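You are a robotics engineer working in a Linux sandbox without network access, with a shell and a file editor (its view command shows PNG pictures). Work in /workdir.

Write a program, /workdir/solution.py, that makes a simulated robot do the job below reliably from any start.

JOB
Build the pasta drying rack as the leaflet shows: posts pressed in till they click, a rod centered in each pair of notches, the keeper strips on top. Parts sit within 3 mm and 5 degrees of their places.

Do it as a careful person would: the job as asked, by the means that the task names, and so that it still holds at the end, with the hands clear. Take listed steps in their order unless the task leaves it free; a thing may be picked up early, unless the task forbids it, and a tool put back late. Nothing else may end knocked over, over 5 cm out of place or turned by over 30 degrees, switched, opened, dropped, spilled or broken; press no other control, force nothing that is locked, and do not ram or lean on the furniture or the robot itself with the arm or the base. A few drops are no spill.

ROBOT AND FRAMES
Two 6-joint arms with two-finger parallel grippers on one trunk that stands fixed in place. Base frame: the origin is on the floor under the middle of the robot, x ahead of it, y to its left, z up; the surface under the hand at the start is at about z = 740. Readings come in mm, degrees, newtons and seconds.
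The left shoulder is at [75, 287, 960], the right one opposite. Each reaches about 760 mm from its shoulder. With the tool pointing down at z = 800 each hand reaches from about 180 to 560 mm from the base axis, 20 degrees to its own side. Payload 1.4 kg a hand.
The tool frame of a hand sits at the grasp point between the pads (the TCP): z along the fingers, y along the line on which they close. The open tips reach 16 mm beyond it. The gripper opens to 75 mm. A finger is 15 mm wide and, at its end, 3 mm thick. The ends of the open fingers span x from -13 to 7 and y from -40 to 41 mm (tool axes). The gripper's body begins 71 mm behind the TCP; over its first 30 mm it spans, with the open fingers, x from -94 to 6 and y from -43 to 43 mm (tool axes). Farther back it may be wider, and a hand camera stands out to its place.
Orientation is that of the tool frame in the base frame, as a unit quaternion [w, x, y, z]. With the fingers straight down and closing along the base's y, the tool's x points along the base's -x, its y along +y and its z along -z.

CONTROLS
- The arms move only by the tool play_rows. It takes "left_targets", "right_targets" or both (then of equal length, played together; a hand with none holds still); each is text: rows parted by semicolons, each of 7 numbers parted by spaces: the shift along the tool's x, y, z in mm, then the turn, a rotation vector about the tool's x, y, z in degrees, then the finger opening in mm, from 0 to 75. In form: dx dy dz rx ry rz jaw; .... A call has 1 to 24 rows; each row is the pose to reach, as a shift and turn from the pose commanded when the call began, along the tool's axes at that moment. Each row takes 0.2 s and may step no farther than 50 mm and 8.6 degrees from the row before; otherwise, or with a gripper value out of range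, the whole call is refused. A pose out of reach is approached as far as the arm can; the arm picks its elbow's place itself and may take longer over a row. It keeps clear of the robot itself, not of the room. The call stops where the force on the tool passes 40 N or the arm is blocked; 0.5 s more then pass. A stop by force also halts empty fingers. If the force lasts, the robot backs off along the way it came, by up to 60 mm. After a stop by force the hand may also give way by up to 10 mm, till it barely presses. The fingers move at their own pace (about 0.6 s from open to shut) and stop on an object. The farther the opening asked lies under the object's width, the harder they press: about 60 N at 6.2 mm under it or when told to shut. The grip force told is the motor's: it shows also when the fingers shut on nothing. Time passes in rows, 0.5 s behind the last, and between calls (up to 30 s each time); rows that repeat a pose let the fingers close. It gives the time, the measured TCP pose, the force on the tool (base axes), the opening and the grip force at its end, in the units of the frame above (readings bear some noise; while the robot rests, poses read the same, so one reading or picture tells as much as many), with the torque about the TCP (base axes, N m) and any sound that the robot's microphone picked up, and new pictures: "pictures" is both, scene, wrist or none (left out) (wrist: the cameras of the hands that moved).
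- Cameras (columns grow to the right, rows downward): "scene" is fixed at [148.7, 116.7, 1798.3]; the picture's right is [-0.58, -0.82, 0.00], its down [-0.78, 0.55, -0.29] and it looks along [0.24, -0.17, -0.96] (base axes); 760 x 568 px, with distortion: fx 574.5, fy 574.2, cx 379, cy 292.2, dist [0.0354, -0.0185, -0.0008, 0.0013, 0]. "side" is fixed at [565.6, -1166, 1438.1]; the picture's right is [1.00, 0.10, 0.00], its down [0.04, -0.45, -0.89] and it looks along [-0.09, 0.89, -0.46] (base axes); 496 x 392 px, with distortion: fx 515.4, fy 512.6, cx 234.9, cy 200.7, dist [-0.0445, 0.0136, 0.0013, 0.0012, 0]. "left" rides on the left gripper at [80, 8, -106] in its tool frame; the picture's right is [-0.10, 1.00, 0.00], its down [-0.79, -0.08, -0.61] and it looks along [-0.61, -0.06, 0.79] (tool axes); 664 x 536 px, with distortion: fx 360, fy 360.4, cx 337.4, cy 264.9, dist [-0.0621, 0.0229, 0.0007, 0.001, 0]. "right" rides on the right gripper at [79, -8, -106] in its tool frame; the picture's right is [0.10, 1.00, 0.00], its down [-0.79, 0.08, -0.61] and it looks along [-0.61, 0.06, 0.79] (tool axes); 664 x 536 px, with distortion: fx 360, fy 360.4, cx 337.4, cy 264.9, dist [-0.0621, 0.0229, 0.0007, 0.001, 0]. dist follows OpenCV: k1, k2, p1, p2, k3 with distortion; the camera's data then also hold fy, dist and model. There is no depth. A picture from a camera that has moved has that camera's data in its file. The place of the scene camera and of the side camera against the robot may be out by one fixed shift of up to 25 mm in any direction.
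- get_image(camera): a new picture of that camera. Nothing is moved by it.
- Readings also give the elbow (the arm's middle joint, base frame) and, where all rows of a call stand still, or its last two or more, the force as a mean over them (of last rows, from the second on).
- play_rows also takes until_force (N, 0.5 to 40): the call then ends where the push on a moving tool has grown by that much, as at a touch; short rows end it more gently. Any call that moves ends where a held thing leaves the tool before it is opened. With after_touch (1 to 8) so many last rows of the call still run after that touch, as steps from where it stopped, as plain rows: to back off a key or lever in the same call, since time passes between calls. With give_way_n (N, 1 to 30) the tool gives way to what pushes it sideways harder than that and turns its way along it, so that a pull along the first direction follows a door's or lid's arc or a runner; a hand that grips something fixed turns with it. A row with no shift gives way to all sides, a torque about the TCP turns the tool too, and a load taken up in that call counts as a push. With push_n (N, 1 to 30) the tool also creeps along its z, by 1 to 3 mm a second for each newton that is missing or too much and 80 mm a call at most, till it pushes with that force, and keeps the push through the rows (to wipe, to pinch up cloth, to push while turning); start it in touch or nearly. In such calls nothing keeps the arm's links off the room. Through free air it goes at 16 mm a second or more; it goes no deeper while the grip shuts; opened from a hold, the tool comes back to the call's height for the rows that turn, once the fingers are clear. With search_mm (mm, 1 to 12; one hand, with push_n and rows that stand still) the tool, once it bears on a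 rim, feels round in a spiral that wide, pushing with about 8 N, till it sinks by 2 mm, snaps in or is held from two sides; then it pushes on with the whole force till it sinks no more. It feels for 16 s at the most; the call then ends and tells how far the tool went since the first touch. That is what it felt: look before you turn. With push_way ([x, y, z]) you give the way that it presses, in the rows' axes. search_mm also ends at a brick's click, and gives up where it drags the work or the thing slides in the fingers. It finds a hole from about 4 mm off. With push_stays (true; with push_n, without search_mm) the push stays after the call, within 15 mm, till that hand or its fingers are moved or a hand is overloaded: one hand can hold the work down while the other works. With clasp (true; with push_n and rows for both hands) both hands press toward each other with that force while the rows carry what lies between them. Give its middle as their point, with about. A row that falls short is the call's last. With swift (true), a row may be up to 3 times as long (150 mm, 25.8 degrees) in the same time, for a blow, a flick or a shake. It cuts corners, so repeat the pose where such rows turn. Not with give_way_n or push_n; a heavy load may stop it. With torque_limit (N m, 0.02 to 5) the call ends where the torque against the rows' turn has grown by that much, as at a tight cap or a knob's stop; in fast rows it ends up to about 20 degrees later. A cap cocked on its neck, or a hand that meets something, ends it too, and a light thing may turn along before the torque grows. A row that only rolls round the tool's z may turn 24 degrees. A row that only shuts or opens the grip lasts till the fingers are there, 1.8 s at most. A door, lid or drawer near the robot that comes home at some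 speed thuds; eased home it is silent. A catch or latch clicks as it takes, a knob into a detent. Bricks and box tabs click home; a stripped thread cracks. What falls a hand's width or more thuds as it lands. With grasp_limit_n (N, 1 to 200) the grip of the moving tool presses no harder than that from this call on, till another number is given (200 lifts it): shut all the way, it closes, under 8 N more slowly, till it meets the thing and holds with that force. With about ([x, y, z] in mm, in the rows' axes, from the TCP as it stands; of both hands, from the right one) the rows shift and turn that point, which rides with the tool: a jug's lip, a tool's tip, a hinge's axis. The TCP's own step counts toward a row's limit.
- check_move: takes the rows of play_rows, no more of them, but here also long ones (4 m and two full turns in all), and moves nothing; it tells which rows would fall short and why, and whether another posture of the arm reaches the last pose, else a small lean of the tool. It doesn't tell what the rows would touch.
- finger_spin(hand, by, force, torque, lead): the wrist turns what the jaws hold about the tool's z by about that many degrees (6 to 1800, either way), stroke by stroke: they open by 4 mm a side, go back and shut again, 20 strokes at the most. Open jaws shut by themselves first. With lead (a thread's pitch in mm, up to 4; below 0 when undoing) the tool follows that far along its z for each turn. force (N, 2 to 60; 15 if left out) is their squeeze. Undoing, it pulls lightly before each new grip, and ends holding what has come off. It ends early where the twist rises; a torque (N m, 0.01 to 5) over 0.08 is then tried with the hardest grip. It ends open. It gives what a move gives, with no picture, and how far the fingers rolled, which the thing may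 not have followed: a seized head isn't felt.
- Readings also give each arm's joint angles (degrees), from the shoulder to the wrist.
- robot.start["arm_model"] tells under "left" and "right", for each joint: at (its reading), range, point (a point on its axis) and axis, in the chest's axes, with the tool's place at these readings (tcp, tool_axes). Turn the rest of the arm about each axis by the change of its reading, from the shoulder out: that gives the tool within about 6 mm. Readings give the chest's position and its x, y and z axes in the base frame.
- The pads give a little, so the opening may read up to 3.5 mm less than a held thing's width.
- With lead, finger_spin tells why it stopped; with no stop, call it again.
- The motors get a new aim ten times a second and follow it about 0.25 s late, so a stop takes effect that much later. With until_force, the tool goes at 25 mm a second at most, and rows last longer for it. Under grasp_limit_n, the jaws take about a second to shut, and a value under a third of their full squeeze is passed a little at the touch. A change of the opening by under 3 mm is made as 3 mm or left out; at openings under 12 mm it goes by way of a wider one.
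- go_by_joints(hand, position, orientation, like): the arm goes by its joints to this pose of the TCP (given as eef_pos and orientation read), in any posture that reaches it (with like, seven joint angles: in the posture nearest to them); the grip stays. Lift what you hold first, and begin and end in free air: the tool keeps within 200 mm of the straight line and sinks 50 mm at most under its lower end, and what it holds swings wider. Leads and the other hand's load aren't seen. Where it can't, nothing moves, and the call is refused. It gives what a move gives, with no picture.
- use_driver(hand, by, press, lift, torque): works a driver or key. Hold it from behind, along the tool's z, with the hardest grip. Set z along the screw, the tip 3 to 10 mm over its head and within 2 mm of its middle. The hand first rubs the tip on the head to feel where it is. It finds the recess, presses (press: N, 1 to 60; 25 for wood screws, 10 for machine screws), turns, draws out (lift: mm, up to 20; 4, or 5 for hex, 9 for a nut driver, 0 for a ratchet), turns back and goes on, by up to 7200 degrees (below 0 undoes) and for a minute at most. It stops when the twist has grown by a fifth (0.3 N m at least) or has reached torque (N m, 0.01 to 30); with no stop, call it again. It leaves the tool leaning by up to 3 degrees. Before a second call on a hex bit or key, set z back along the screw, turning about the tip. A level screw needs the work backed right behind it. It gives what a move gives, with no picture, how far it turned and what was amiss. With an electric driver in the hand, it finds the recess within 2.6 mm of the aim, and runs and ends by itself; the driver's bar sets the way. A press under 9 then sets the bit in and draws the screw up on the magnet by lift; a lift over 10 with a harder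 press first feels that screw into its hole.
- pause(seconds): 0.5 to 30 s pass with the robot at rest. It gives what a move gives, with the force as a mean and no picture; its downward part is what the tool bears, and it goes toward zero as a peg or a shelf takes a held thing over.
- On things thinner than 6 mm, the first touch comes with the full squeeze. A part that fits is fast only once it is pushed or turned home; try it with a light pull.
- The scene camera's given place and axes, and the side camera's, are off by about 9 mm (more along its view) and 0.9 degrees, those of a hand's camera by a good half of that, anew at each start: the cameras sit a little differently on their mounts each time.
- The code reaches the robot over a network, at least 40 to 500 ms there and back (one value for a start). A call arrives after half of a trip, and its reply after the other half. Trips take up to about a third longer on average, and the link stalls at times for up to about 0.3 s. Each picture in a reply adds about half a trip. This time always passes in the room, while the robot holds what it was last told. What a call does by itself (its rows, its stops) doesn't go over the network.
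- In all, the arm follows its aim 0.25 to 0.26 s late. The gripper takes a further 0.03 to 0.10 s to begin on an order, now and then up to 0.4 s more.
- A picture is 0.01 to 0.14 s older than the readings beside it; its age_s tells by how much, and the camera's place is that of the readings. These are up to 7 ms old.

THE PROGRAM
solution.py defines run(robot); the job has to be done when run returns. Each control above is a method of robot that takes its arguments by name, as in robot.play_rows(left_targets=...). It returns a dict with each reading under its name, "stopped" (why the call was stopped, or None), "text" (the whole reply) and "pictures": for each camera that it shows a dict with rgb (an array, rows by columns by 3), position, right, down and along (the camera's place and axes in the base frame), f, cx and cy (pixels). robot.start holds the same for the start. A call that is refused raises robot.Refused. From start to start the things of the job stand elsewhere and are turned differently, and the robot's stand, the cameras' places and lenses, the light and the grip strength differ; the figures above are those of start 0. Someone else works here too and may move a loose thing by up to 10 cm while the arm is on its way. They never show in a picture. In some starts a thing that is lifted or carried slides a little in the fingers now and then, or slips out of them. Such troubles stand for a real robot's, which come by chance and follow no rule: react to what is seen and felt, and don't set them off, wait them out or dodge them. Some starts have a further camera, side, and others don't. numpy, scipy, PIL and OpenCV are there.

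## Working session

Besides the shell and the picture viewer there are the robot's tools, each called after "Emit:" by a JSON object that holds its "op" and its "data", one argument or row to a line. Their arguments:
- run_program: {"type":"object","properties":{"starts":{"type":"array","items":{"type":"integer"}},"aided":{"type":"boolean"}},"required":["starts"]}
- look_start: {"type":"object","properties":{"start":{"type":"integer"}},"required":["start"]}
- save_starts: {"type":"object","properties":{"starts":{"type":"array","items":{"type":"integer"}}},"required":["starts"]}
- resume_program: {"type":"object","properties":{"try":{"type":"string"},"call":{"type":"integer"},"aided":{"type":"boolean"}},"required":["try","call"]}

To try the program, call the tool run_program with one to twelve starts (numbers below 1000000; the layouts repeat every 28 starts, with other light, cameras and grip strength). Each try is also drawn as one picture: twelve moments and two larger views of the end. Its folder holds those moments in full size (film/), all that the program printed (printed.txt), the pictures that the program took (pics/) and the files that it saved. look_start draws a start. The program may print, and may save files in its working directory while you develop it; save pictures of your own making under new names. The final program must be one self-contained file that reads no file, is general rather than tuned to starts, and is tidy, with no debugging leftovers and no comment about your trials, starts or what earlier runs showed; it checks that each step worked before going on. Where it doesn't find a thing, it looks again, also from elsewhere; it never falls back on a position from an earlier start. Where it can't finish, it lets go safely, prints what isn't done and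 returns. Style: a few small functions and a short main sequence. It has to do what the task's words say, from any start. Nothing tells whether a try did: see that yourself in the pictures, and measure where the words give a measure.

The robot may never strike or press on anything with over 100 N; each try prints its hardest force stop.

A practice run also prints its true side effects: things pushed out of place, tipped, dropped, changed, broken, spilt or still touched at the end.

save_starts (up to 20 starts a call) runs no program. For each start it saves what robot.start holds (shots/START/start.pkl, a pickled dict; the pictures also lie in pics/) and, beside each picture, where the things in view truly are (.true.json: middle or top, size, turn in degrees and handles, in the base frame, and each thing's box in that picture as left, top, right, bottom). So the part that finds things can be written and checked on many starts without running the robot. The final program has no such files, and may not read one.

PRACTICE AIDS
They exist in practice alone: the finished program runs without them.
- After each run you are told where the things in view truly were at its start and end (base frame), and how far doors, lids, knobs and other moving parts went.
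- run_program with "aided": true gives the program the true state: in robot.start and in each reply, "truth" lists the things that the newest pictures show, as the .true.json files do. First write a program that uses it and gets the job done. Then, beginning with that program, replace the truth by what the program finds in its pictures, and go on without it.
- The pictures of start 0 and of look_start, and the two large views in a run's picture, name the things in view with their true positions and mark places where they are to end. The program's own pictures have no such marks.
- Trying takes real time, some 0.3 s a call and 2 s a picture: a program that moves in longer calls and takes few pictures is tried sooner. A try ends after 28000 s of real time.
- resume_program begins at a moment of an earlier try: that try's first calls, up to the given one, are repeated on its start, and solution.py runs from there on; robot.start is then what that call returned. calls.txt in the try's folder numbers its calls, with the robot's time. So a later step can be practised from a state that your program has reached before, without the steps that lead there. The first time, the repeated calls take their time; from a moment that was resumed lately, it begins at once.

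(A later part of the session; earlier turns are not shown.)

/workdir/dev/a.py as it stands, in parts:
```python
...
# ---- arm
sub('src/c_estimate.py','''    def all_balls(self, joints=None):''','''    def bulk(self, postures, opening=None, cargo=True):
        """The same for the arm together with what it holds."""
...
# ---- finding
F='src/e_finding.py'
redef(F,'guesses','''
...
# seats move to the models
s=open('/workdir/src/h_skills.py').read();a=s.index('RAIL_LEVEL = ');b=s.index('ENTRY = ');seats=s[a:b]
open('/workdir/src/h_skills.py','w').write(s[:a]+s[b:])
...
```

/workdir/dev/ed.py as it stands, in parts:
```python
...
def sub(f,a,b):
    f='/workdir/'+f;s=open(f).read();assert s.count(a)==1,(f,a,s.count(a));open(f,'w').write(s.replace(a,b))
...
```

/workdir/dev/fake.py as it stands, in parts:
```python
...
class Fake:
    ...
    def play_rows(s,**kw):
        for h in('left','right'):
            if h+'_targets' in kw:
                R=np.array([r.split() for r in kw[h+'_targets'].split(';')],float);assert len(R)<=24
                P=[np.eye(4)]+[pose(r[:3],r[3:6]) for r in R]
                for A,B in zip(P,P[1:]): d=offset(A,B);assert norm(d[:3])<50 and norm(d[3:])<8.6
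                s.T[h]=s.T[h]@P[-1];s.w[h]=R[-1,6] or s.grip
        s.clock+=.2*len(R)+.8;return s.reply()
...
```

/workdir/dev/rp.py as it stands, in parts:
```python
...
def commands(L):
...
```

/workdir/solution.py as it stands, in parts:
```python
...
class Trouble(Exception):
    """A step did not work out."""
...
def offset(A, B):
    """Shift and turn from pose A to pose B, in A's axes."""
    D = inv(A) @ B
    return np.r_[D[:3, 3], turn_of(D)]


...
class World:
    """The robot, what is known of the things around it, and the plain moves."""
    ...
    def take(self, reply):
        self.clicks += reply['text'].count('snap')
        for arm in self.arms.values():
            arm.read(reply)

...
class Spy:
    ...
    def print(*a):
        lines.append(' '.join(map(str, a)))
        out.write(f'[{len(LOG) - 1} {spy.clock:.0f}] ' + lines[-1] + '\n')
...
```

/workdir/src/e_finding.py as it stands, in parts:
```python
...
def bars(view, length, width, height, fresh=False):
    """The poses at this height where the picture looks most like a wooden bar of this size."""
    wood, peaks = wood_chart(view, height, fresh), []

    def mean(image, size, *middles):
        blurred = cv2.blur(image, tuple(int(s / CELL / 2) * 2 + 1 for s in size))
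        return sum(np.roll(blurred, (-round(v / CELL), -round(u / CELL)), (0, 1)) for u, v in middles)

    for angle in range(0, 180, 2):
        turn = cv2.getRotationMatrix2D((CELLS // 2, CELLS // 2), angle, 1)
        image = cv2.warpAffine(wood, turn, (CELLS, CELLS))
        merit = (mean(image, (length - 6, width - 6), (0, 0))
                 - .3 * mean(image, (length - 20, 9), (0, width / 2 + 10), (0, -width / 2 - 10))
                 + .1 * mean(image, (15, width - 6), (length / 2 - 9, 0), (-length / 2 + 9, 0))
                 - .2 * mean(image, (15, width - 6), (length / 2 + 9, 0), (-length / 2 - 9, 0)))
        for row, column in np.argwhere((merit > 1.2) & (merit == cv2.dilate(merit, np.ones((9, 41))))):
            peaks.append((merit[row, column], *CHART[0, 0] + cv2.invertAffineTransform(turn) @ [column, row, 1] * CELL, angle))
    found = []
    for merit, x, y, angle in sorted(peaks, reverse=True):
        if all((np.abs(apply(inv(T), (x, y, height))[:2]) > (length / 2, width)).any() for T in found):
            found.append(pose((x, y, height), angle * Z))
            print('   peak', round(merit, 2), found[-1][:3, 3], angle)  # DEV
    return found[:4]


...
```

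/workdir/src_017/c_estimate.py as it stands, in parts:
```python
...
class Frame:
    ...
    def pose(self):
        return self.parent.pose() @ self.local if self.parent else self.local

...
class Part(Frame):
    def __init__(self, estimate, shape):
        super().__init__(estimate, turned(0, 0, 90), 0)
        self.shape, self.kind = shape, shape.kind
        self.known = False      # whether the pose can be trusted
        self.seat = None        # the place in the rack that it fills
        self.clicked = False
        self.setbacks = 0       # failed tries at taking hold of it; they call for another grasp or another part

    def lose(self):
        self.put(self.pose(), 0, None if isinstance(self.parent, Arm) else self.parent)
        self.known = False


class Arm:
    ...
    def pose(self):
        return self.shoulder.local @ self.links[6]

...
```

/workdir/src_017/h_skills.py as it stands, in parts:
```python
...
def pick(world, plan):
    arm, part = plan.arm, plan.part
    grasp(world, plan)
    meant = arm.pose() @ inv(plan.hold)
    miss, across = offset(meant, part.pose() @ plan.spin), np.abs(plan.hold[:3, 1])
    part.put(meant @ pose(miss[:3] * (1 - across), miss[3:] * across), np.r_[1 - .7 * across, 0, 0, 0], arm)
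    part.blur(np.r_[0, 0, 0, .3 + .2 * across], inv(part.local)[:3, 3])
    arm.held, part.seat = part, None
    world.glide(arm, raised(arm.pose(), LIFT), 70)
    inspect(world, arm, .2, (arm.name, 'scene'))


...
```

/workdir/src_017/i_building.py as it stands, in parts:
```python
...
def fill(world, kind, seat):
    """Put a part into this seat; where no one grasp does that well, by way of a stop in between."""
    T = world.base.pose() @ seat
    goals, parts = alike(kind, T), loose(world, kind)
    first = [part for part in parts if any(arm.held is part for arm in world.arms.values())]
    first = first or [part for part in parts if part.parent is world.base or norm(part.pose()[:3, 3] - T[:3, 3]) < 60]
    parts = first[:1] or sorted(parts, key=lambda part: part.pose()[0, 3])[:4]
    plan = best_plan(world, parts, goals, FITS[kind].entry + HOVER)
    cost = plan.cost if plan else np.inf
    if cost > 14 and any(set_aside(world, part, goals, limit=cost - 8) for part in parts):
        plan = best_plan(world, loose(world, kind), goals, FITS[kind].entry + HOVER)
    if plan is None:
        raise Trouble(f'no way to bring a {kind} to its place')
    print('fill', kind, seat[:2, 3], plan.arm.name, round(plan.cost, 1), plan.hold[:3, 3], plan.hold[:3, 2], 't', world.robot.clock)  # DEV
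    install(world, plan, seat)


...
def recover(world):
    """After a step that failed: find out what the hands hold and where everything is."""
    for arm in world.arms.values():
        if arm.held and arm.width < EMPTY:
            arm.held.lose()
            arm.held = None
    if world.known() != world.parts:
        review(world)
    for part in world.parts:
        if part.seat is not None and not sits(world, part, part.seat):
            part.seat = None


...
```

View /workdir/pics/m.png

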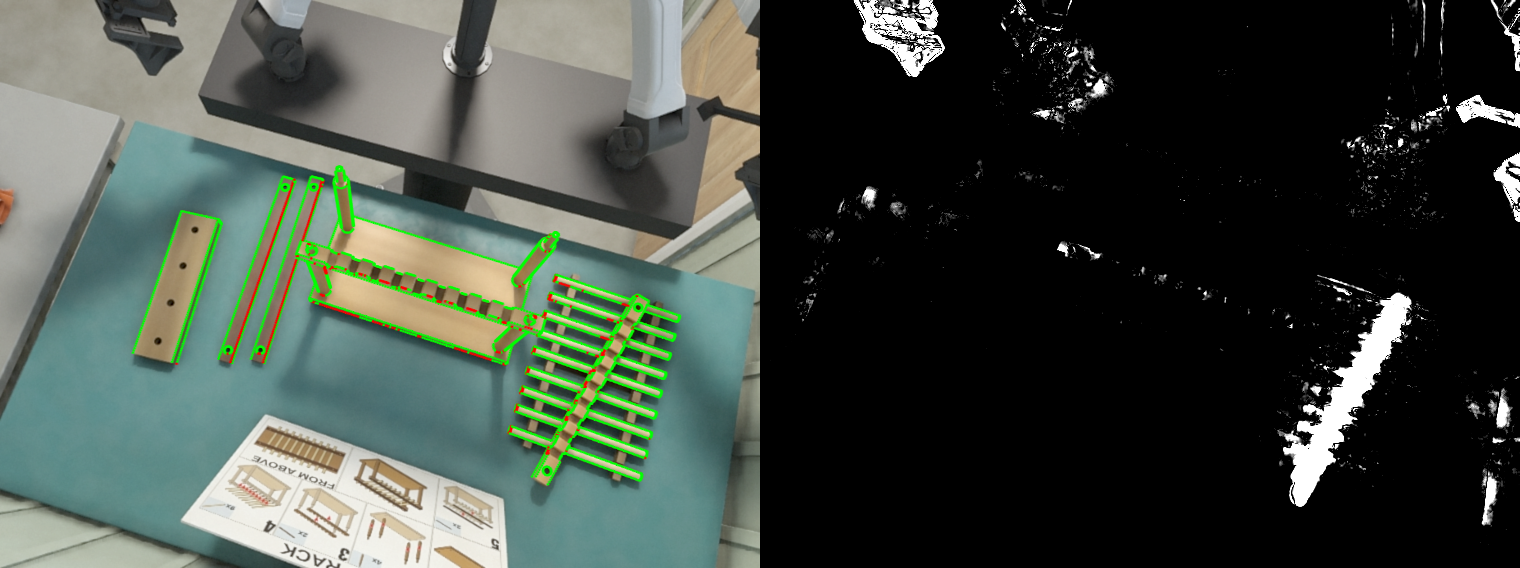

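```bash
cd /workdir/dev; export PYTHONPATH=$PYTHONPATH:/workdir/dev OMP_NUM_THREADS=1 OPENBLAS_NUM_THREADS=1; cat > /tmp/e.py <<'EOF'
from ed import *
sub('src/e_finding.py','(merit > 1.2)','(merit > (.9 if fresh else 1.2))')
sub('src/c_estimate.py','''        self.clicked = False
''','''        self.clicked = False
        self.fallen = False
''')
sub('src/i_building.py','''            arm.held.lose()
            arm.held = None''','''            arm.held.lose()
            arm.held.fallen, arm.held = True, None''')
sub('src/h_skills.py','''    arm.held, part.seat = part, None
''','''    arm.held, part.seat, part.fallen = part, None, False
''')
sub('src/i_building.py','''    first = first or [part for part in parts if part.parent is world.base or norm''','''    first = first or [part for part in parts if part.fallen or part.parent is world.base or norm''')
EOF
python /tmp/e.py
cat > drops.py <<'EOF'


# ---- DEV: lets go of parts on the way, to practise the recovery
DROP = {}
plain_send = World.send


def send(self, commands, **options):
    if not DROP:
        seed = int(abs(self.robot.start['left_eef_pos'][0]) * 1000 + abs(self.robot.start['right_eef_pos'][1]) * 10)
        g = np.random.default_rng(seed)
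        quota = dict(post=2 * (g.random() < POST_SHARE), rail=1 * (g.random() < .5), rod=3, strip=1)
        DROP.update(g=g, quota=quota, part=None, left=0, done=[])
    arm = next((a for a in commands if a.held), None)
    if arm and len(commands) == 1:
        if DROP['part'] is not arm.held:
            go = DROP['quota'][arm.held.kind] and arm.held not in DROP['done'] and DROP['g'].random() < .6
            DROP.update(part=arm.held, left=int(DROP['g'].integers(*DROP_ROWS)) if go else 10 ** 6)
        poses = commands[arm]
        if DROP['left'] < len(poses):
            k, part = DROP['left'], arm.held
            DROP['quota'][part.kind] -= 1
            DROP['done'].append(part)
            DROP['left'] = 10 ** 6
            if k > 2:
                plain_send(self, {arm: poses[:k - 2]})
            rows = poses[max(0, k - 2):k + 1]
            rows = list(rows) + [rows[-1]] * 3
            jaws = [0] * min(k, 2) + [42] * 9
            reply = self.robot.play_rows(**{arm.name + '_targets': ';'.join(' '.join(f'{v:.3f}' for v in (*offset(arm.command, T), j)) for T, j in zip(rows, jaws))})
            arm.command = rows[-1]
            self.take(reply)
            print('DROPPED', part.kind, part.pose()[:3, 3])
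            arm.opening = 0
            plain_send(self, {arm: [arm.command]})
            raise Trouble('still in the hand')
        DROP['left'] -= len(poses)
    plain_send(self, commands, **options)


World.send = send
POST_SHARE, DROP_ROWS = .5, (4, 36)
EOF
cat > mkd.sh <<'EOF'
#!/bin/bash
# dev build with deliberate drops
cd /workdir/dev; ./mk.sh; cat drops.py >> ../solution.py; python -m py_compile ../solution.py
EOF
chmod +x mkd.sh; ./mkd.sh; cat dry.py | head -40; (timeout 500 python dry.py 13 | tail -5)
```

```text
1843 ../solution.py
"""dry run of the whole plan on a kinematic robot with true poses; pictures only for the fixtures"""
from fake import *
import replay,sys,time,os,subprocess
def dry(n,verbose):
    m=replay.module('/tmp/dry_sol.py');f=Fake(n);T=f.start['truth'];log=[]
    def pr(*a,**k):
        s=' '.join(map(str,a));log.append(s)
        if verbose and not s.startswith('  ') or verbose>1: print(s,flush=True)
    import why;why.patch(m)
    m.print=pr;m.confirm=lambda *a,**k:True;m.review=m.rest;m.audit=lambda *a:None
    y=m.Arm.yielding;m.Arm.yielding=staticmethod(lambda j,f,p=(0,0,0):y(j,f,p)*(np.isscalar(f) and type(f) is int))
    m.Arm.friction=staticmethod(lambda q:np.full(6,1e-3));m.Arm.PLAY=np.full(6,1e-4)
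    def scan(w,v):
        if v.camera is w.cameras['scene']: v.__init__(w,'scene',f.start['pictures']['scene'])
        if not w.base.known:
            todo={k:w.of_kind(k) for k in('base','rail','strip','rod')};P=[]
            for t in T:
                k=t['name'].split()[-1];c=t['centre']
                if k=='post': P.append(np.array(c))
                if k in todo:
                    p=todo[k].pop();p.known=True;p.put(pose((c[0],c[1],dict(base=740,rail=751,strip=746,rod=758)[k]),(0,0,t['yaw']%180)),0)
            P.sort(key=lambda c:c[0]);d=P[1]-P[0];c=P[0]+1.5*d
            w.holder.put(pose((c[0],c[1],740),(0,0,np.degrees(np.arctan2(d[1],d[0])))),0);w.holder.known=True
            for p,x in zip(w.of_kind('post'),(-105,-35,35,105)): p.put(w.holder.pose()@shifted(x,0,24)@UP,0,w.holder);p.known=True
            # line the scene camera up with the truth
            v.fit([p for p in w.parts if p.known],.2)
        return True
    def grasp(w,plan,g=m.grasp): f.grip=m.jaws_for(plan.part.kind,plan.hold)[0]-1;g(w,plan)
    m.grasp=grasp
    def fol(w,ways,forces=0,g=m.World.follow):
        g(w,ways,forces)
        if np.ndim(forces) and forces[-1]>9: w.clicks+=1
    m.World.follow=fol
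    m.scan=scan;t0=time.time();res='ok'
    m.real_run(m.Spy(f));res=log[-1]
    costs=[l.split(']')[1].split()[:2] for l in log if l.startswith('fill ')]
    print(n,res,'cpu %.0f sim %.0f'%(time.time()-t0,f.clock),' '.join(a[0]+c for a,c in costs),'|',sum(l.startswith('aside') for l in log),'aside',[l for l in log if ':' in l][:3],flush=True)
if __name__=='__main__':
    v=sum(a=='-v' for a in sys.argv)
    for n in [int(a) for a in sys.argv[1:] if a!='-v']: dry(n,v)
13 The rack is built. cpu 49 sim 1026 l3.3 r1.0 l3.5 r1.2 l7.1 l4.3 l1.1 l1.0 l1.0 l1.1 l1.1 l1.1 l1.2 l1.3 l1.3 l7.6 r2.4 | 2 aside []
```

Emit:
{"op": "run_program", "data": {
  "starts": [41,43,45,48,51,54,55,56,59,61,35,40],
  "aided": true
}}

```text
start 41: the program ran to its end; ended at 1160 s after 590 calls; force stops 0; side effects: none; picture: runs/018_start41/film.png
truly, at the start (base frame, mm): pasta rack base middle [376.0, 157.0, 753.0], turned -93.0 degrees; notched rail middle [246.0, 160.0, 751.0], turned -90.0 degrees; keeper strip middle [406.0, -77.0, 746.0], turned -4.0 degrees; notched rail middle [173.0, 183.0, 751.0], turned 89.0 degrees; keeper strip middle [415.0, -134.0, 746.0], turned 2.0 degrees; drying rod middle [225.0, 531.0, 758.0], turned -101.0 degrees; drying rod middle [260.0, 524.0, 758.0], turned -101.0 degrees; drying rod middle [294.0, 518.0, 758.0], turned -101.0 degrees; drying rod middle [328.0, 511.0, 758.0], turned -101.0 degrees; drying rod middle [360.0, 504.0, 758.0], turned -101.0 degrees; drying rod middle [397.0, 497.0, 758.0], turned -101.0 degrees; drying rod middle [431.0, 490.0, 758.0], turned -101.0 degrees; drying rod middle [463.0, 484.0, 758.0], turned -101.0 degrees; drying rod middle [500.0, 477.0, 758.0], turned -101.0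 degrees; rack post middle [325.0, -257.0, 872.0], turned -83.0 degrees; rack post middle [394.0, -249.0, 872.0], turned -83.0 degrees
truly, at the end (base frame, mm): pasta rack base middle [357.0, 165.0, 753.0], turned -87.0 degrees; notched rail middle [315.0, 443.0, 775.0], turned -11.0 degrees; keeper strip middle [406.0, -77.0, 746.0], turned -4.0 degrees; notched rail middle [173.0, 183.0, 751.0], turned 89.0 degrees; keeper strip middle [415.0, -134.0, 746.0], turned 2.0 degrees; drying rod middle [225.0, 531.0, 758.0], turned -101.0 degrees; drying rod middle [260.0, 524.0, 758.0], turned -101.0 degrees; drying rod middle [294.0, 518.0, 758.0], turned -101.0 degrees; drying rod middle [328.0, 511.0, 758.0], turned -101.0 degrees; drying rod middle [360.0, 504.0, 758.0], turned -101.0 degrees; drying rod middle [397.0, 497.0, 758.0], turned -101.0 degrees; drying rod middle [431.0, 490.0, 758.0], turned -101.0 degrees; drying rod middle [463.0, 484.0, 758.0], turned -101.0 degrees; drying rod middle [500.0, 477.0, 758.0], turned -101.0 degrees; rack post middle [339.0, 304.0, 778.0], turned 18.0 degrees; rack post middle [288.0, 322.0, 875.0], turned -84.0 degrees
Not done: 2 posts to place, 2 rails to place, 9 rods to place, 2 strips to place, posts to press in | troubles 16 real 1858 cpu 202

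start 43: the program ran to its end; ended at 2120 s after 1500 calls; force stops 0; side effects: none; picture: runs/018_start43/film.png
truly, at the start (base frame, mm): pasta rack base middle [449.0, 25.0, 753.0], turned -97.0 degrees; notched rail middle [289.0, 6.0, 751.0], turned -87.0 degrees; keeper strip middle [388.0, -206.0, 746.0], turned 1.0 degrees; notched rail middle [227.0, 28.0, 751.0], turned -93.0 degrees; keeper strip middle [404.0, -259.0, 746.0], turned 1.0 degrees; drying rod middle [281.0, 369.0, 758.0], turned -93.0 degrees; drying rod middle [316.0, 367.0, 758.0], turned -93.0 degrees; drying rod middle [351.0, 365.0, 758.0], turned -93.0 degrees; drying rod middle [386.0, 363.0, 758.0], turned -93.0 degrees; drying rod middle [418.0, 361.0, 758.0], turned -93.0 degrees; drying rod middle [456.0, 359.0, 758.0], turned -93.0 degrees; drying rod middle [491.0, 357.0, 758.0], turned -93.0 degrees; drying rod middle [523.0, 356.0, 758.0], turned -93.0 degrees; drying rod middle [561.0, 353.0, 758.0], turned -93.0 degrees; rack post middle [375.0, -387.0, 872.0], turned -87.0 degrees; rack post middle [445.0, -383.0, 872.0], turned -87.0 degrees
truly, at the end (base frame, mm): pasta rack base middle [359.0, 34.0, 753.0], turned -92.0 degrees; notched rail middle [297.0, 36.0, 968.0], turned -92.0 degrees; keeper strip middle [388.0, -206.0, 746.0], turned 1.0 degrees; notched rail middle [421.0, 32.0, 968.0], turned -92.0 degrees; keeper strip middle [404.0, -259.0, 746.0], turned 1.0 degrees; drying rod middle [283.0, 368.0, 758.0], turned -93.0 degrees; drying rod middle [705.0, 405.0, 746.0], turned 79.0 degrees; drying rod middle [356.0, -62.0, 972.0], turned 178.0 degrees; drying rod middle [354.0, -94.0, 972.0], turned 178.0 degrees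; drying rod middle [356.0, -30.0, 972.0], turned 178.0 degrees; drying rod middle [357.0, 2.0, 972.0], turned 178.0 degrees; drying rod middle [358.0, 34.0, 973.0], turned 178.0 degrees; drying rod middle [358.0, 66.0, 972.0], turned -2.0 degrees; drying rod middle [563.0, 354.0, 758.0], turned -93.0 degrees; rack post middle [416.0, -128.0, 875.0], turned -32.0 degrees; rack post middle [293.0, -125.0, 875.0], turned -31.0 degrees
Not done: 3 rods to place, 2 strips to place | troubles 23 real 3816 cpu 320

start 45: the program ran to its end; ended at 2056 s after 1114 calls; force stops 0; side effects: none; picture: runs/018_start45/film.png
truly, at the start (base frame, mm): pasta rack base middle [367.0, 15.0, 753.0], turned -92.0 degrees; notched rail middle [242.0, -16.0, 751.0], turned -88.0 degrees; keeper strip middle [439.0, -237.0, 746.0], turned 1.0 degrees; notched rail middle [177.0, 22.0, 751.0], turned -86.0 degrees; keeper strip middle [388.0, -289.0, 746.0], turned -1.0 degrees; drying rod middle [206.0, 377.0, 758.0], turned -97.0 degrees; drying rod middle [241.0, 372.0, 758.0], turned -97.0 degrees; drying rod middle [275.0, 367.0, 758.0], turned -97.0 degrees; drying rod middle [310.0, 363.0, 758.0], turned -97.0 degrees; drying rod middle [342.0, 359.0, 758.0], turned -97.0 degrees; drying rod middle [379.0, 354.0, 758.0], turned -97.0 degrees; drying rod middle [414.0, 349.0, 758.0], turned -97.0 degrees; drying rod middle [446.0, 345.0, 758.0], turned -97.0 degrees; drying rod middle [483.0, 340.0, 758.0], turned -97.0 degrees; rack post middle [283.0, -374.0, 872.0], turned -86.0 degrees; rack post middle [353.0, -369.0, 872.0], turned -86.0 degrees
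truly, at the end (base frame, mm): pasta rack base middle [367.0, 14.0, 753.0], turned -92.0 degrees; notched rail middle [302.0, 17.0, 1010.0], turned -92.0 degrees; keeper strip middle [439.0, -237.0, 746.0], turned 1.0 degrees; notched rail middle [177.0, 22.0, 751.0], turned -86.0 degrees; keeper strip middle [388.0, -289.0, 746.0], turned -1.0 degrees; drying rod middle [206.0, 377.0, 758.0], turned -98.0 degrees; drying rod middle [241.0, 372.0, 758.0], turned -97.0 degrees; drying rod middle [275.0, 367.0, 758.0], turned -97.0 degrees; drying rod middle [310.0, 363.0, 758.0], turned -97.0 degrees; drying rod middle [342.0, 359.0, 758.0], turned -97.0 degrees; drying rod middle [379.0, 354.0, 758.0], turned -97.0 degrees; drying rod middle [414.0, 349.0, 758.0], turned -97.0 degrees; drying rod middle [446.0, 345.0, 758.0], turned -97.0 degrees; drying rod middle [483.0, 340.0, 758.0], turned -97.0 degrees; rack post middle [423.0, -148.0, 875.0], turned -51.0 degrees; rack post middle [435.0, 172.0, 875.0], turned 15.0 degrees
Not done: 2 rails to place, 9 rods to place, 2 strips to place | troubles 12 real 3150 cpu 171

start 48: the program ran to its end; ended at 714 s after 418 calls; force stops 0; side effects: none; picture: runs/018_start48/film.png
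truly, at the start (base frame, mm): pasta rack base middle [467.0, 36.0, 753.0], turned -91.0 degrees; notched rail middle [321.0, 66.0, 751.0], turned -89.0 degrees; keeper strip middle [562.0, -227.0, 746.0], turned 178.0 degrees; notched rail middle [253.0, -29.0, 751.0], turned -82.0 degrees; keeper strip middle [441.0, -280.0, 746.0], turned 0.0 degrees; drying rod middle [334.0, 413.0, 758.0], turned -98.0 degrees; drying rod middle [369.0, 408.0, 758.0], turned -98.0 degrees; drying rod middle [404.0, 403.0, 758.0], turned -98.0 degrees; drying rod middle [438.0, 398.0, 758.0], turned -98.0 degrees; drying rod middle [471.0, 394.0, 758.0], turned -98.0 degrees; drying rod middle [508.0, 388.0, 758.0], turned -98.0 degrees; drying rod middle [542.0, 383.0, 758.0], turned -98.0 degrees; drying rod middle [575.0, 378.0, 758.0], turned -98.0 degrees; drying rod middle [612.0, 373.0, 758.0], turned -98.0 degrees; rack post middle [302.0, -415.0, 872.0], turned -75.0 degrees; rack post middle [369.0, -397.0, 872.0], turned -75.0 degrees
truly, at the end (base frame, mm): pasta rack base middle [352.0, 34.0, 753.0], turned -91.0 degrees; notched rail middle [290.0, 34.0, 968.0], turned -91.0 degrees; keeper strip middle [562.0, -227.0, 746.0], turned 178.0 degrees; notched rail middle [413.0, 33.0, 968.0], turned -91.0 degrees; keeper strip middle [441.0, -280.0, 746.0], turned 0.0 degrees; drying rod middle [335.0, 413.0, 758.0], turned -98.0 degrees; drying rod middle [370.0, 408.0, 758.0], turned -98.0 degrees; drying rod middle [369.0, -38.0, 983.0], turned -171.0 degrees; drying rod middle [439.0, 398.0, 758.0], turned -98.0 degrees; drying rod middle [472.0, 393.0, 758.0], turned -98.0 degrees; drying rod middle [508.0, 388.0, 758.0], turned -98.0 degrees; drying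 rod middle [543.0, 383.0, 758.0], turned -98.0 degrees; drying rod middle [576.0, 378.0, 758.0], turned -98.0 degrees; drying rod middle [612.0, 373.0, 758.0], turned -98.0 degrees; rack post middle [412.0, -127.0, 875.0], turned -21.0 degrees; rack post middle [416.0, 193.0, 875.0], turned 30.0 degrees
Not done: 9 rods to place, 2 strips to place | troubles 54 real 1863 cpu 638

start 51: the program ran to its end; ended at 454 s after 252 calls; force stops 0; side effects: none; picture: runs/018_start51/film.png
truly, at the start (base frame, mm): pasta rack base middle [461.0, 134.0, 753.0], turned 90.0 degrees; notched rail middle [297.0, 167.0, 751.0], turned -90.0 degrees; keeper strip middle [426.0, -74.0, 746.0], turned 0.0 degrees; notched rail middle [235.0, 163.0, 751.0], turned -92.0 degrees; keeper strip middle [597.0, -283.0, 746.0], turned -4.0 degrees; drying rod middle [248.0, 479.0, 758.0], turned -92.0 degrees; drying rod middle [283.0, 477.0, 758.0], turned -92.0 degrees; drying rod middle [318.0, 476.0, 758.0], turned -92.0 degrees; drying rod middle [353.0, 475.0, 758.0], turned -92.0 degrees; drying rod middle [386.0, 474.0, 758.0], turned -92.0 degrees; drying rod middle [423.0, 473.0, 758.0], turned -92.0 degrees; drying rod middle [458.0, 472.0, 758.0], turned -92.0 degrees; drying rod middle [491.0, 471.0, 758.0], turned -92.0 degrees; drying rod middle [528.0, 470.0, 758.0], turned -92.0 degrees; rack post middle [400.0, -203.0, 872.0], turned -80.0 degrees; rack post middle [469.0, -190.0, 872.0], turned -80.0 degrees
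truly, at the end (base frame, mm): pasta rack base middle [354.0, 154.0, 753.0], turned 90.0 degrees; notched rail middle [388.0, 474.0, 775.0], turned -2.0 degrees; keeper strip middle [426.0, -74.0, 746.0], turned 0.0 degrees; notched rail middle [382.0, 404.0, 775.0], turned -2.0 degrees; keeper strip middle [597.0, -283.0, 746.0], turned -4.0 degrees; drying rod middle [248.0, 478.0, 758.0], turned -92.0 degrees; drying rod middle [283.0, 477.0, 758.0], turned -92.0 degrees; drying rod middle [318.0, 476.0, 758.0], turned -92.0 degrees; drying rod middle [353.0, 475.0, 758.0], turned -92.0 degrees; drying rod middle [386.0, 474.0, 758.0], turned -92.0 degrees; drying rod middle [423.0, 473.0, 758.0], turned -92.0 degrees; drying rod middle [458.0, 472.0, 758.0], turned -92.0 degrees; drying rod middle [491.0, 471.0, 758.0], turned -92.0 degrees; drying rod middle [528.0, 470.0, 758.0], turned -92.0 degrees; rack post middle [290.0, 314.0, 875.0], turned -51.0 degrees; rack post middle [293.0, -6.0, 875.0], turned -41.0 degrees
Not done: 2 posts to place, 2 rails to place, 9 rods to place, 2 strips to place, posts to press in | troubles 14 real 738 cpu 74

start 54: the program did not end by itself; ended at 805 s after 460 calls; force stops 0; side effects: none; picture: runs/018_start54/film.png
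truly, at the start (base frame, mm): pasta rack base middle [498.0, 52.0, 753.0], turned -86.0 degrees; notched rail middle [350.0, 94.0, 751.0], turned -87.0 degrees; keeper strip middle [499.0, -178.0, 746.0], turned -5.0 degrees; notched rail middle [286.0, 60.0, 751.0], turned -93.0 degrees; keeper strip middle [573.0, -410.0, 746.0], turned 3.0 degrees; drying rod middle [309.0, 481.0, 758.0], turned -105.0 degrees; drying rod middle [343.0, 472.0, 758.0], turned -105.0 degrees; drying rod middle [377.0, 463.0, 758.0], turned -105.0 degrees; drying rod middle [410.0, 454.0, 758.0], turned -105.0 degrees; drying rod middle [442.0, 445.0, 758.0], turned -105.0 degrees; drying rod middle [478.0, 435.0, 758.0], turned -105.0 degrees; drying rod middle [512.0, 426.0, 758.0], turned -105.0 degrees; drying rod middle [543.0, 418.0, 758.0], turned -105.0 degrees; drying rod middle [579.0, 408.0, 758.0], turned -105.0 degrees; rack post middle [300.0, -269.0, 872.0], turned -105.0 degrees; rack post middle [367.0, -287.0, 872.0], turned -105.0 degrees
truly, at the end (base frame, mm): pasta rack base middle [348.0, 71.0, 753.0], turned -91.0 degrees; notched rail middle [285.0, 72.0, 968.0], turned -91.0 degrees; keeper strip middle [499.0, -178.0, 746.0], turned -5.0 degrees; notched rail middle [409.0, 69.0, 968.0], turned -91.0 degrees; keeper strip middle [573.0, -410.0, 746.0], turned 3.0 degrees; drying rod middle [309.0, 481.0, 758.0], turned -105.0 degrees; drying rod middle [343.0, 472.0, 758.0], turned -105.0 degrees; drying rod middle [377.0, 463.0, 758.0], turned -105.0 degrees; drying rod middle [333.0, -58.0, 973.0], turned 179.0 degrees; drying rod middle [442.0, 445.0, 758.0], turned -105.0 degrees; drying rod middle [478.0, 435.0, 758.0], turned -105.0 degrees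; drying rod middle [512.0, 426.0, 758.0], turned -105.0 degrees; drying rod middle [543.0, 418.0, 758.0], turned -105.0 degrees; drying rod middle [579.0, 408.0, 758.0], turned -105.0 degrees; rack post middle [290.0, 233.0, 875.0], turned -33.0 degrees; rack post middle [406.0, -90.0, 875.0], turned -76.0 degrees

start 55: the program ran to its end; ended at 1534 s after 824 calls; force stops 0; side effects: none; picture: runs/018_start55/film.png
truly, at the start (base frame, mm): pasta rack base middle [481.0, 24.0, 753.0], turned -92.0 degrees; notched rail middle [350.0, 53.0, 751.0], turned -91.0 degrees; keeper strip middle [495.0, -232.0, 746.0], turned 0.0 degrees; notched rail middle [302.0, 28.0, 751.0], turned -91.0 degrees; keeper strip middle [457.0, -281.0, 746.0], turned 3.0 degrees; drying rod middle [312.0, 360.0, 758.0], turned -91.0 degrees; drying rod middle [347.0, 359.0, 758.0], turned -91.0 degrees; drying rod middle [382.0, 358.0, 758.0], turned -91.0 degrees; drying rod middle [417.0, 358.0, 758.0], turned -91.0 degrees; drying rod middle [450.0, 357.0, 758.0], turned -91.0 degrees; drying rod middle [487.0, 357.0, 758.0], turned -91.0 degrees; drying rod middle [522.0, 356.0, 758.0], turned -91.0 degrees; drying rod middle [555.0, 356.0, 758.0], turned -91.0 degrees; drying rod middle [592.0, 355.0, 758.0], turned -91.0 degrees; rack post middle [428.0, -443.0, 872.0], turned -69.0 degrees; rack post middle [493.0, -417.0, 872.0], turned -69.0 degrees
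truly, at the end (base frame, mm): pasta rack base middle [346.0, 24.0, 753.0], turned -91.0 degrees; notched rail middle [283.0, 25.0, 968.0], turned -91.0 degrees; keeper strip middle [407.0, 23.0, 985.0], turned 89.0 degrees; notched rail middle [408.0, 22.0, 968.0], turned -91.0 degrees; keeper strip middle [283.0, 26.0, 985.0], turned 89.0 degrees; drying rod middle [347.0, 24.0, 972.0], turned 178.0 degrees; drying rod middle [345.0, -72.0, 972.0], turned 179.0 degrees; drying rod middle [343.0, -104.0, 972.0], turned 178.0 degrees; drying rod middle [345.0, -8.0, 972.0], turned 178.0 degrees; drying rod middle [280.0, -39.0, 972.0], turned 178.0 degrees; drying rod middle [346.0, 55.0, 973.0], turned 178.0 degrees; drying rod middle [348.0, 87.0, 972.0], turned 178.0 degrees; drying rod middle [348.0, 120.0, 972.0], turned 178.0 degrees; drying rod middle [349.0, 152.0, 972.0], turned 178.0 degrees; rack post middle [280.0, -135.0, 875.0], turned -20.0 degrees; rack post middle [411.0, 183.0, 875.0], turned 19.0 degrees
The rack is built. | troubles 3 real 2461 cpu 153

start 56: the program ran to its end; ended at 1161 s after 646 calls; force stops 0; side effects: none; picture: runs/018_start56/film.png
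truly, at the start (base frame, mm): pasta rack base middle [441.0, -9.0, 753.0], turned 85.0 degrees; notched rail middle [291.0, -6.0, 751.0], turned -92.0 degrees; keeper strip middle [420.0, -237.0, 746.0], turned 0.0 degrees; notched rail middle [219.0, 5.0, 751.0], turned -89.0 degrees; keeper strip middle [526.0, -304.0, 746.0], turned 2.0 degrees; drying rod middle [288.0, 343.0, 758.0], turned -93.0 degrees; drying rod middle [323.0, 341.0, 758.0], turned -93.0 degrees; drying rod middle [358.0, 339.0, 758.0], turned -93.0 degrees; drying rod middle [393.0, 337.0, 758.0], turned -93.0 degrees; drying rod middle [426.0, 335.0, 758.0], turned -93.0 degrees; drying rod middle [463.0, 333.0, 758.0], turned -93.0 degrees; drying rod middle [498.0, 331.0, 758.0], turned -93.0 degrees; drying rod middle [530.0, 329.0, 758.0], turned -93.0 degrees; drying rod middle [568.0, 327.0, 758.0], turned -93.0 degrees; rack post middle [309.0, -410.0, 872.0], turned -96.0 degrees; rack post middle [378.0, -417.0, 872.0], turned -96.0 degrees
truly, at the end (base frame, mm): pasta rack base middle [351.0, 0.0, 753.0], turned 89.0 degrees; notched rail middle [427.0, 302.0, 775.0], turned -2.0 degrees; keeper strip middle [420.0, -237.0, 746.0], turned 0.0 degrees; notched rail middle [378.0, 520.0, 751.0], turned -14.0 degrees; keeper strip middle [526.0, -304.0, 746.0], turned 2.0 degrees; drying rod middle [287.0, 343.0, 758.0], turned -93.0 degrees; drying rod middle [323.0, 341.0, 758.0], turned -93.0 degrees; drying rod middle [358.0, 339.0, 758.0], turned -93.0 degrees; drying rod middle [393.0, 337.0, 758.0], turned -93.0 degrees; drying rod middle [426.0, 335.0, 758.0], turned -93.0 degrees; drying rod middle [463.0, 333.0, 758.0], turned -93.0 degrees; drying rod middle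 [498.0, 331.0, 758.0], turned -93.0 degrees; drying rod middle [530.0, 329.0, 758.0], turned -93.0 degrees; drying rod middle [566.0, 327.0, 758.0], turned -93.0 degrees; rack post middle [533.0, -118.0, 763.0], turned -83.0 degrees; rack post middle [287.0, -159.0, 875.0], turned -39.0 degrees
Not done: 1 posts to place, 2 rails to place, 9 rods to place, 2 strips to place, posts to press in | troubles 7 real 1950 cpu 104

start 59: the program ran to its end; ended at 1255 s after 622 calls; force stops 0; side effects: none; picture: runs/018_start59/film.png
truly, at the start (base frame, mm): pasta rack base middle [543.0, 66.0, 753.0], turned -84.0 degrees; notched rail middle [399.0, 37.0, 751.0], turned -90.0 degrees; keeper strip middle [503.0, -180.0, 746.0], turned 1.0 degrees; notched rail middle [342.0, 84.0, 751.0], turned -92.0 degrees; keeper strip middle [566.0, -272.0, 746.0], turned -3.0 degrees; drying rod middle [340.0, 423.0, 758.0], turned -92.0 degrees; drying rod middle [375.0, 422.0, 758.0], turned -92.0 degrees; drying rod middle [410.0, 421.0, 758.0], turned -92.0 degrees; drying rod middle [445.0, 420.0, 758.0], turned -92.0 degrees; drying rod middle [478.0, 419.0, 758.0], turned -92.0 degrees; drying rod middle [515.0, 418.0, 758.0], turned -92.0 degrees; drying rod middle [550.0, 417.0, 758.0], turned -92.0 degrees; drying rod middle [583.0, 416.0, 758.0], turned -92.0 degrees; drying rod middle [620.0, 415.0, 758.0], turned -92.0 degrees; rack post middle [482.0, -352.0, 872.0], turned -100.0 degrees; rack post middle [551.0, -364.0, 872.0], turned -100.0 degrees
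truly, at the end (base frame, mm): pasta rack base middle [396.0, 66.0, 753.0], turned -89.0 degrees; notched rail middle [334.0, 65.0, 968.0], turned -89.0 degrees; keeper strip middle [503.0, -180.0, 746.0], turned 1.0 degrees; notched rail middle [458.0, 66.0, 968.0], turned -89.0 degrees; keeper strip middle [566.0, -272.0, 746.0], turned -3.0 degrees; drying rod middle [397.0, 1.0, 972.0], turned -180.0 degrees; drying rod middle [399.0, -63.0, 972.0], turned -180.0 degrees; drying rod middle [397.0, -31.0, 972.0], turned -180.0 degrees; drying rod middle [381.0, 77.0, 982.0], turned -165.0 degrees; drying rod middle [478.0, 419.0, 758.0], turned -92.0 degrees; drying rod middle [515.0, 418.0, 758.0], turned -92.0 degrees; drying rod middle [550.0, 417.0, 758.0], turned -92.0 degrees; drying rod middle [583.0, 416.0, 758.0], turned -92.0 degrees; drying rod middle [620.0, 415.0, 758.0], turned -92.0 degrees; rack post middle [333.0, 225.0, 875.0], turned -71.0 degrees; rack post middle [336.0, -95.0, 875.0], turned -70.0 degrees
Not done: 6 rods to place, 2 strips to place | troubles 36 real 2235 cpu 432

start 61: the program did not end by itself; ended at 793 s after 455 calls; force stops 0; side effects: none; picture: runs/018_start61/film.png
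truly, at the start (base frame, mm): pasta rack base middle [463.0, -3.0, 753.0], turned -85.0 degrees; notched rail middle [291.0, 1.0, 751.0], turned -88.0 degrees; keeper strip middle [399.0, -227.0, 746.0], turned -1.0 degrees; notched rail middle [222.0, 45.0, 751.0], turned -91.0 degrees; keeper strip middle [403.0, -474.0, 746.0], turned -156.0 degrees; drying rod middle [251.0, 360.0, 758.0], turned -96.0 degrees; drying rod middle [285.0, 357.0, 758.0], turned -96.0 degrees; drying rod middle [320.0, 353.0, 758.0], turned -96.0 degrees; drying rod middle [355.0, 349.0, 758.0], turned -96.0 degrees; drying rod middle [388.0, 346.0, 758.0], turned -96.0 degrees; drying rod middle [425.0, 341.0, 758.0], turned -96.0 degrees; drying rod middle [459.0, 338.0, 758.0], turned -96.0 degrees; drying rod middle [492.0, 334.0, 758.0], turned -96.0 degrees; drying rod middle [529.0, 330.0, 758.0], turned -96.0 degrees; rack post middle [290.0, -315.0, 872.0], turned -92.0 degrees; rack post middle [360.0, -318.0, 872.0], turned -92.0 degrees
truly, at the end (base frame, mm): pasta rack base middle [351.0, 15.0, 753.0], turned -90.0 degrees; notched rail middle [288.0, 15.0, 968.0], turned -90.0 degrees; keeper strip middle [399.0, -227.0, 746.0], turned -1.0 degrees; notched rail middle [412.0, 15.0, 968.0], turned -90.0 degrees; keeper strip middle [403.0, -474.0, 746.0], turned -156.0 degrees; drying rod middle [251.0, 360.0, 758.0], turned -96.0 degrees; drying rod middle [285.0, 357.0, 758.0], turned -96.0 degrees; drying rod middle [321.0, 353.0, 758.0], turned -96.0 degrees; drying rod middle [349.0, -113.0, 973.0], turned 180.0 degrees; drying rod middle [448.0, 411.0, 763.0], turned -89.0 degrees; drying rod middle [425.0, 342.0, 758.0], turned -96.0 degrees; drying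 rod middle [460.0, 338.0, 758.0], turned -96.0 degrees; drying rod middle [492.0, 334.0, 758.0], turned -96.0 degrees; drying rod middle [529.0, 330.0, 758.0], turned -96.0 degrees; rack post middle [412.0, -145.0, 875.0], turned -65.0 degrees; rack post middle [289.0, 176.0, 875.0], turned -27.0 degrees

start 35: the program ran to its end; ended at 985 s after 401 calls; force stops 0; side effects: pr post0 on the floor; pr post3 on the floor; picture: runs/018_start35/film.png
truly, at the start (base frame, mm): pasta rack base middle [506.0, 119.0, 753.0], turned 107.0 degrees; notched rail middle [338.0, 90.0, 751.0], turned -88.0 degrees; keeper strip middle [463.0, -125.0, 746.0], turned 0.0 degrees; notched rail middle [289.0, 130.0, 751.0], turned -90.0 degrees; keeper strip middle [463.0, -186.0, 746.0], turned -4.0 degrees; drying rod middle [289.0, 479.0, 758.0], turned -93.0 degrees; drying rod middle [324.0, 477.0, 758.0], turned -93.0 degrees; drying rod middle [359.0, 475.0, 758.0], turned -93.0 degrees; drying rod middle [394.0, 473.0, 758.0], turned -93.0 degrees; drying rod middle [426.0, 471.0, 758.0], turned -93.0 degrees; drying rod middle [464.0, 469.0, 758.0], turned -93.0 degrees; drying rod middle [499.0, 467.0, 758.0], turned -93.0 degrees; drying rod middle [531.0, 465.0, 758.0], turned -93.0 degrees; drying rod middle [568.0, 462.0, 758.0], turned -93.0 degrees; rack post middle [387.0, -292.0, 872.0], turned -99.0 degrees; rack post middle [456.0, -303.0, 872.0], turned -99.0 degrees
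truly, at the end (base frame, mm): pasta rack base middle [506.0, 119.0, 753.0], turned 107.0 degrees; notched rail middle [338.0, 90.0, 751.0], turned -88.0 degrees; keeper strip middle [463.0, -125.0, 746.0], turned 0.0 degrees; notched rail middle [289.0, 130.0, 751.0], turned -90.0 degrees; keeper strip middle [463.0, -184.0, 746.0], turned -4.0 degrees; drying rod middle [289.0, 479.0, 758.0], turned -93.0 degrees; drying rod middle [324.0, 477.0, 758.0], turned -93.0 degrees; drying rod middle [359.0, 475.0, 758.0], turned -93.0 degrees; drying rod middle [394.0, 473.0, 758.0], turned -93.0 degrees; drying rod middle [426.0, 471.0, 758.0], turned -93.0 degrees; drying rod middle [464.0, 469.0, 758.0], turned -93.0 degrees; drying rod middle [499.0, 467.0, 758.0], turned -93.0 degrees; drying rod middle [531.0, 465.0, 758.0], turned -93.0 degrees; drying rod middle [568.0, 462.0, 758.0], turned -93.0 degrees; rack post middle [111.0, -433.0, 11.0], turned -125.0 degrees; rack post middle [400.0, 254.0, 876.0], turned -90.0 degrees
Not done: 3 posts to place, 2 rails to place, 9 rods to place, 2 strips to place, posts to press in | troubles 8 real 1474 cpu 197

start 40: the program ran to its end; ended at 1013 s after 641 calls; force stops 0; side effects: none; picture: runs/018_start40/film.png
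truly, at the start (base frame, mm): pasta rack base middle [471.0, -25.0, 753.0], turned -87.0 degrees; notched rail middle [334.0, -65.0, 751.0], turned -91.0 degrees; keeper strip middle [565.0, -274.0, 746.0], turned 1.0 degrees; notched rail middle [278.0, -60.0, 751.0], turned -92.0 degrees; keeper strip middle [455.0, -347.0, 746.0], turned 0.0 degrees; drying rod middle [300.0, 276.0, 758.0], turned -81.0 degrees; drying rod middle [335.0, 282.0, 758.0], turned -81.0 degrees; drying rod middle [369.0, 287.0, 758.0], turned -81.0 degrees; drying rod middle [404.0, 293.0, 758.0], turned -81.0 degrees; drying rod middle [436.0, 298.0, 758.0], turned -81.0 degrees; drying rod middle [473.0, 304.0, 758.0], turned -81.0 degrees; drying rod middle [507.0, 310.0, 758.0], turned -81.0 degrees; drying rod middle [539.0, 316.0, 758.0], turned -81.0 degrees; drying rod middle [576.0, 322.0, 758.0], turned -81.0 degrees; rack post middle [361.0, -417.0, 872.0], turned -104.0 degrees; rack post middle [429.0, -433.0, 872.0], turned -104.0 degrees
truly, at the end (base frame, mm): pasta rack base middle [342.0, -35.0, 753.0], turned -92.0 degrees; notched rail middle [440.0, -576.0, 751.0], turned 177.0 degrees; keeper strip middle [565.0, -275.0, 746.0], turned 1.0 degrees; notched rail middle [412.0, 366.0, 775.0], turned 9.0 degrees; keeper strip middle [455.0, -347.0, 746.0], turned 0.0 degrees; drying rod middle [299.0, 276.0, 758.0], turned -80.0 degrees; drying rod middle [332.0, 281.0, 758.0], turned -81.0 degrees; drying rod middle [367.0, 287.0, 758.0], turned -81.0 degrees; drying rod middle [404.0, 293.0, 758.0], turned -81.0 degrees; drying rod middle [436.0, 298.0, 758.0], turned -81.0 degrees; drying rod middle [473.0, 304.0, 758.0], turned -81.0 degrees; drying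 rod middle [507.0, 310.0, 758.0], turned -81.0 degrees; drying rod middle [539.0, 316.0, 758.0], turned -81.0 degrees; drying rod middle [574.0, 321.0, 758.0], turned -81.0 degrees; rack post middle [275.0, -193.0, 875.0], turned -98.0 degrees; rack post middle [278.0, 134.0, 873.0], turned -104.0 degrees
Not done: 2 posts to place, 2 rails to place, 9 rods to place, 2 strips to place, posts to press in | troubles 10 real 1813 cpu 118
```

```bash
cd /workdir/runs; for s in 54 61; do echo == $s; ls 018_start$s; tail -3 018_start$s/printed.txt | cut -c1-300; tail -8 018_start$s/dev.txt | cut -c1-150; done; for s in 41 43 45 48 51 55 56 59 35 40; do echo == $s; grep -E 'DROPPED|:' 018_start$s/dev.txt | cut -c1-110 | awk '{k=$0; sub(/^\[[0-9]+ [0-9]+\] /,"",k); if(k!=p) print; p=k}' | grep -v 'still in the hand' | head -9; done
```

```text
== 54
calls.txt
dev.txt
film
film.png
pics
printed.txt
solution.py
[324 568]   down -1.5 [4.3  1.91] [ 0.4 -0.9  3.6]
[327 568]   confirm post ('left', 'right', 'scene') [[101, 98], [127, 121], [0, 0]] [200. 184.]
[327 568]   in hand [185.99   0.11   1.18] [-0.83 -0.   -0.56] 20.6
[332 573]   confirm post ('left', 'right', 'scene') [[98, 95], [138, 135], [0, 0]] [263. 227.]
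[332 573]   sits post 0.24 1.34 True
[332 573]   watch right 158 16.1
[338 594]   confirm post ('left', 'scene') [[145, 137], [22, 20]] [137. 128.]
[341 600]   grasp miss [-0.31  0.36 -1.02  0.15  0.06  0.04]
== 61
calls.txt
dev.txt
film
film.png
pics
printed.txt
solution.py
[349 617]   in hand [-9.02 -0.18  9.63] [-0.65  0.   -0.76] 21.5
[354 622]   confirm rail ('right', 'left', 'scene') [[246, 238], [145, 136], [62, 59]] [443. 417.]
[354 622]   sits rail 0.21 0.06 True
[354 622] fill rail [ 0. 62.] left 2.1 [-10.42   0.     9.66] [-0.5   0.   -0.87] t 621.5
[354 622]   watch right 101 9.2
[359 633]   confirm rail ('left', 'scene') [[206, 201], [43, 43]] [490. 462.]
[363 640]   grasp miss [ 0.78  0.6   0.45  0.24  0.32 -0.11]
[364 641]   shut [ 0.86  0.62  0.47  0.24  0.31 -0.11] 21.5
== 41
[46 116] DROPPED post [388.71 180.89 874.48]
[47 118] fill: a part has slipped out
[85 202] DROPPED post [ 388.32 -256.01  812.53]
[86 203] fill: a part has slipped out
[240 425] fill: a post does not go in
[522 1016] DROPPED rail [263.87 195.39 967.68]
[523 1017] bring_base_near: a part has slipped out
[585 1124] fill: no way to bring a post to its place
[590 1160] Not done: 2 posts to place, 2 rails to place, 9 rods to place, 2 strips to place, posts to press in
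== 43
[45 110] fill: a move ended early: stopped in row 6 (right hand): the held thing left the tool; the commanded 
[387 649] fill: a post does not go in
[708 1114] fill: a rod does not go in
[1371 1936] DROPPED rod [539.95 330.63 958.49]
[1372 1937] fill: a part has slipped out
[1495 2109] DROPPED rod [ 450.82  246.16 1091.15]
[1496 2111] fill: a part has slipped out
[1500 2119] fill: no way to bring a rod to its place
[1500 2119] Not done: 3 rods to place, 2 strips to place
== 45
[258 558] DROPPED rail [180.47 -51.76 997.54]
[259 559] fill: a part has slipped out
[277 610] fill: a move ended early: stopped in row 7 (left hand): the held thing left the tool; the commanded 
[384 814] fill: a rail does not go in
[1108 2036] fill: no way to bring a rail to its place
[1114 2056] Not done: 2 rails to place, 9 rods to place, 2 strips to place
== 48
[413 704] DROPPED rod [ 337.49  -20.29 1157.41]
[414 706] fill: a part has slipped out
[418 713] fill: no way to bring a rod to its place
[418 713] Not done: 9 rods to place, 2 strips to place
== 51
[78 154] DROPPED post [395.71 -18.77 799.8 ]
[172 313] bring_base_near: a move ended early: stopped in row 7 (left hand): the held thing left the tool; the
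[247 442] DROPPED post [ 571.78  207.67 1011.75]
[248 444] fill: a part has slipped out
[252 454] fill: no way to bring a post to its place
[252 454] Not done: 2 posts to place, 2 rails to place, 9 rods to place, 2 strips to place, posts to press in
== 55
[411 805] DROPPED rod [420.28 401.49 866.29]
[412 806] fill: a part has slipped out
[456 895] DROPPED rod [342.42 348.87 806.28]
[457 896] fill: a part has slipped out
[505 987] DROPPED rod [ 505.11  268.57 1078.43]
[506 988] fill: a part has slipped out
== 56
[224 501] DROPPED post [443.91 118.18 819.68]
[225 503] fill: a part has slipped out
[280 614] DROPPED post [ 411.45 -165.65  789.16]
[360 726] fill: a post does not go in
[638 1122] fill: no way to bring a post to its place
[646 1160] Not done: 1 posts to place, 2 rails to place, 9 rods to place, 2 strips to place, posts to press in
== 59
[514 838] DROPPED rod [ 401.02   92.   1118.71]
[515 839] fill: a part has slipped out
[524 868] fill: a rod is not where it was
[622 1254] fill: no way to bring a rod to its place
[622 1254] Not done: 6 rods to place, 2 strips to place
== 35
[45 114] DROPPED post [ 607.24 -321.06  935.98]
[46 115] fill: a part has slipped out
[88 221] DROPPED post [ 469.02 -297.28  811.84]
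[89 223] fill: a part has slipped out
[185 435] fill: a post is not where it was
[214 504] fill: no way to bring a post to its place
[336 809] fill: a post is not where it was
[401 984] Not done: 3 posts to place, 2 rails to place, 9 rods to place, 2 strips to place, posts to press in
== 40
[42 102] DROPPED post [ 454.88 -402.55  861.39]
[43 103] fill: a part has slipped out
[76 156] fill: a post does not sit right
[204 324] fill: a post does not go in
[331 488] press: a post does not click
[486 762] DROPPED post [ 407.89 -203.36  800.71]
[487 763] fill: a part has slipped out
[634 989] fill: a post does not go in
[634 989] fill: no way to bring a post to its place
```

```bash
cd /workdir/runs; for s in 54 61; do tail -7 018_start$s/calls.txt | cut -c1-220; ls -la --time-style=full-iso 018_start$s | awk '{print $5,$7,$9}'; ls 018_start$s/pics | tail -2; done; ls -ld --time-style=full-iso 018_start* | awk '{print $7,$9}' | cut -c1-8,19-; free -m; df -h /workdir | tail -1
```

```text
454 791.6 s play_rows
455 793.5 s play_rows
456 794.8 s play_rows
457 799.6 s play_rows
458 804.4 s play_rows
459 804.5 s get_image
460 805.3 s get_image
  
4096 14:18:57.407882822 .
4096 13:55:25.327823263 ..
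9979 00:00:00.000000000 calls.txt
16416 14:11:37.231864256 dev.txt
4096 14:18:57.355882820 film
1529102 00:00:00.000000000 film.png
12288 14:17:53.561460213 pics
0 13:54:52.559821881 printed.txt
94628 13:54:51.688032531 solution.py
482_scene.json
482_scene.png
449 781.4 s play_rows
450 783.3 s play_rows
451 784.9 s play_rows
452 789.4 s play_rows
453 792.3 s play_rows
454 792.4 s get_image
455 793.1 s get_image
  
4096 14:19:19.079883736 .
4096 13:55:25.327823263 ..
9862 00:00:00.000000000 calls.txt
16485 14:13:20.252617467 dev.txt
4096 14:19:15.655883592 film
1500043 00:00:00.000000000 film.png
16384 14:18:09.436219838 pics
0 13:55:25.259823260 printed.txt
94628 13:55:24.642458822 solution.py
477_scene.json
477_scene.png
14:20:24 018_start35
14:26:11 018_start40
14:26:02 018_start41
14:58:58 018_start43
14:47:44 018_start45
14:26:19 018_start48
14:07:07 018_start51
14:18:57 018_start54
14:37:01 018_start55
14:28:03 018_start56
14:32:40 018_start59
14:19:19 018_start61
               total        used        free      shared  buff/cache   available
Mem:            3984         275        3784          13          97        3709
Swap:              0           0           0
/dev/vda        252G   16G   66G  19% /
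```

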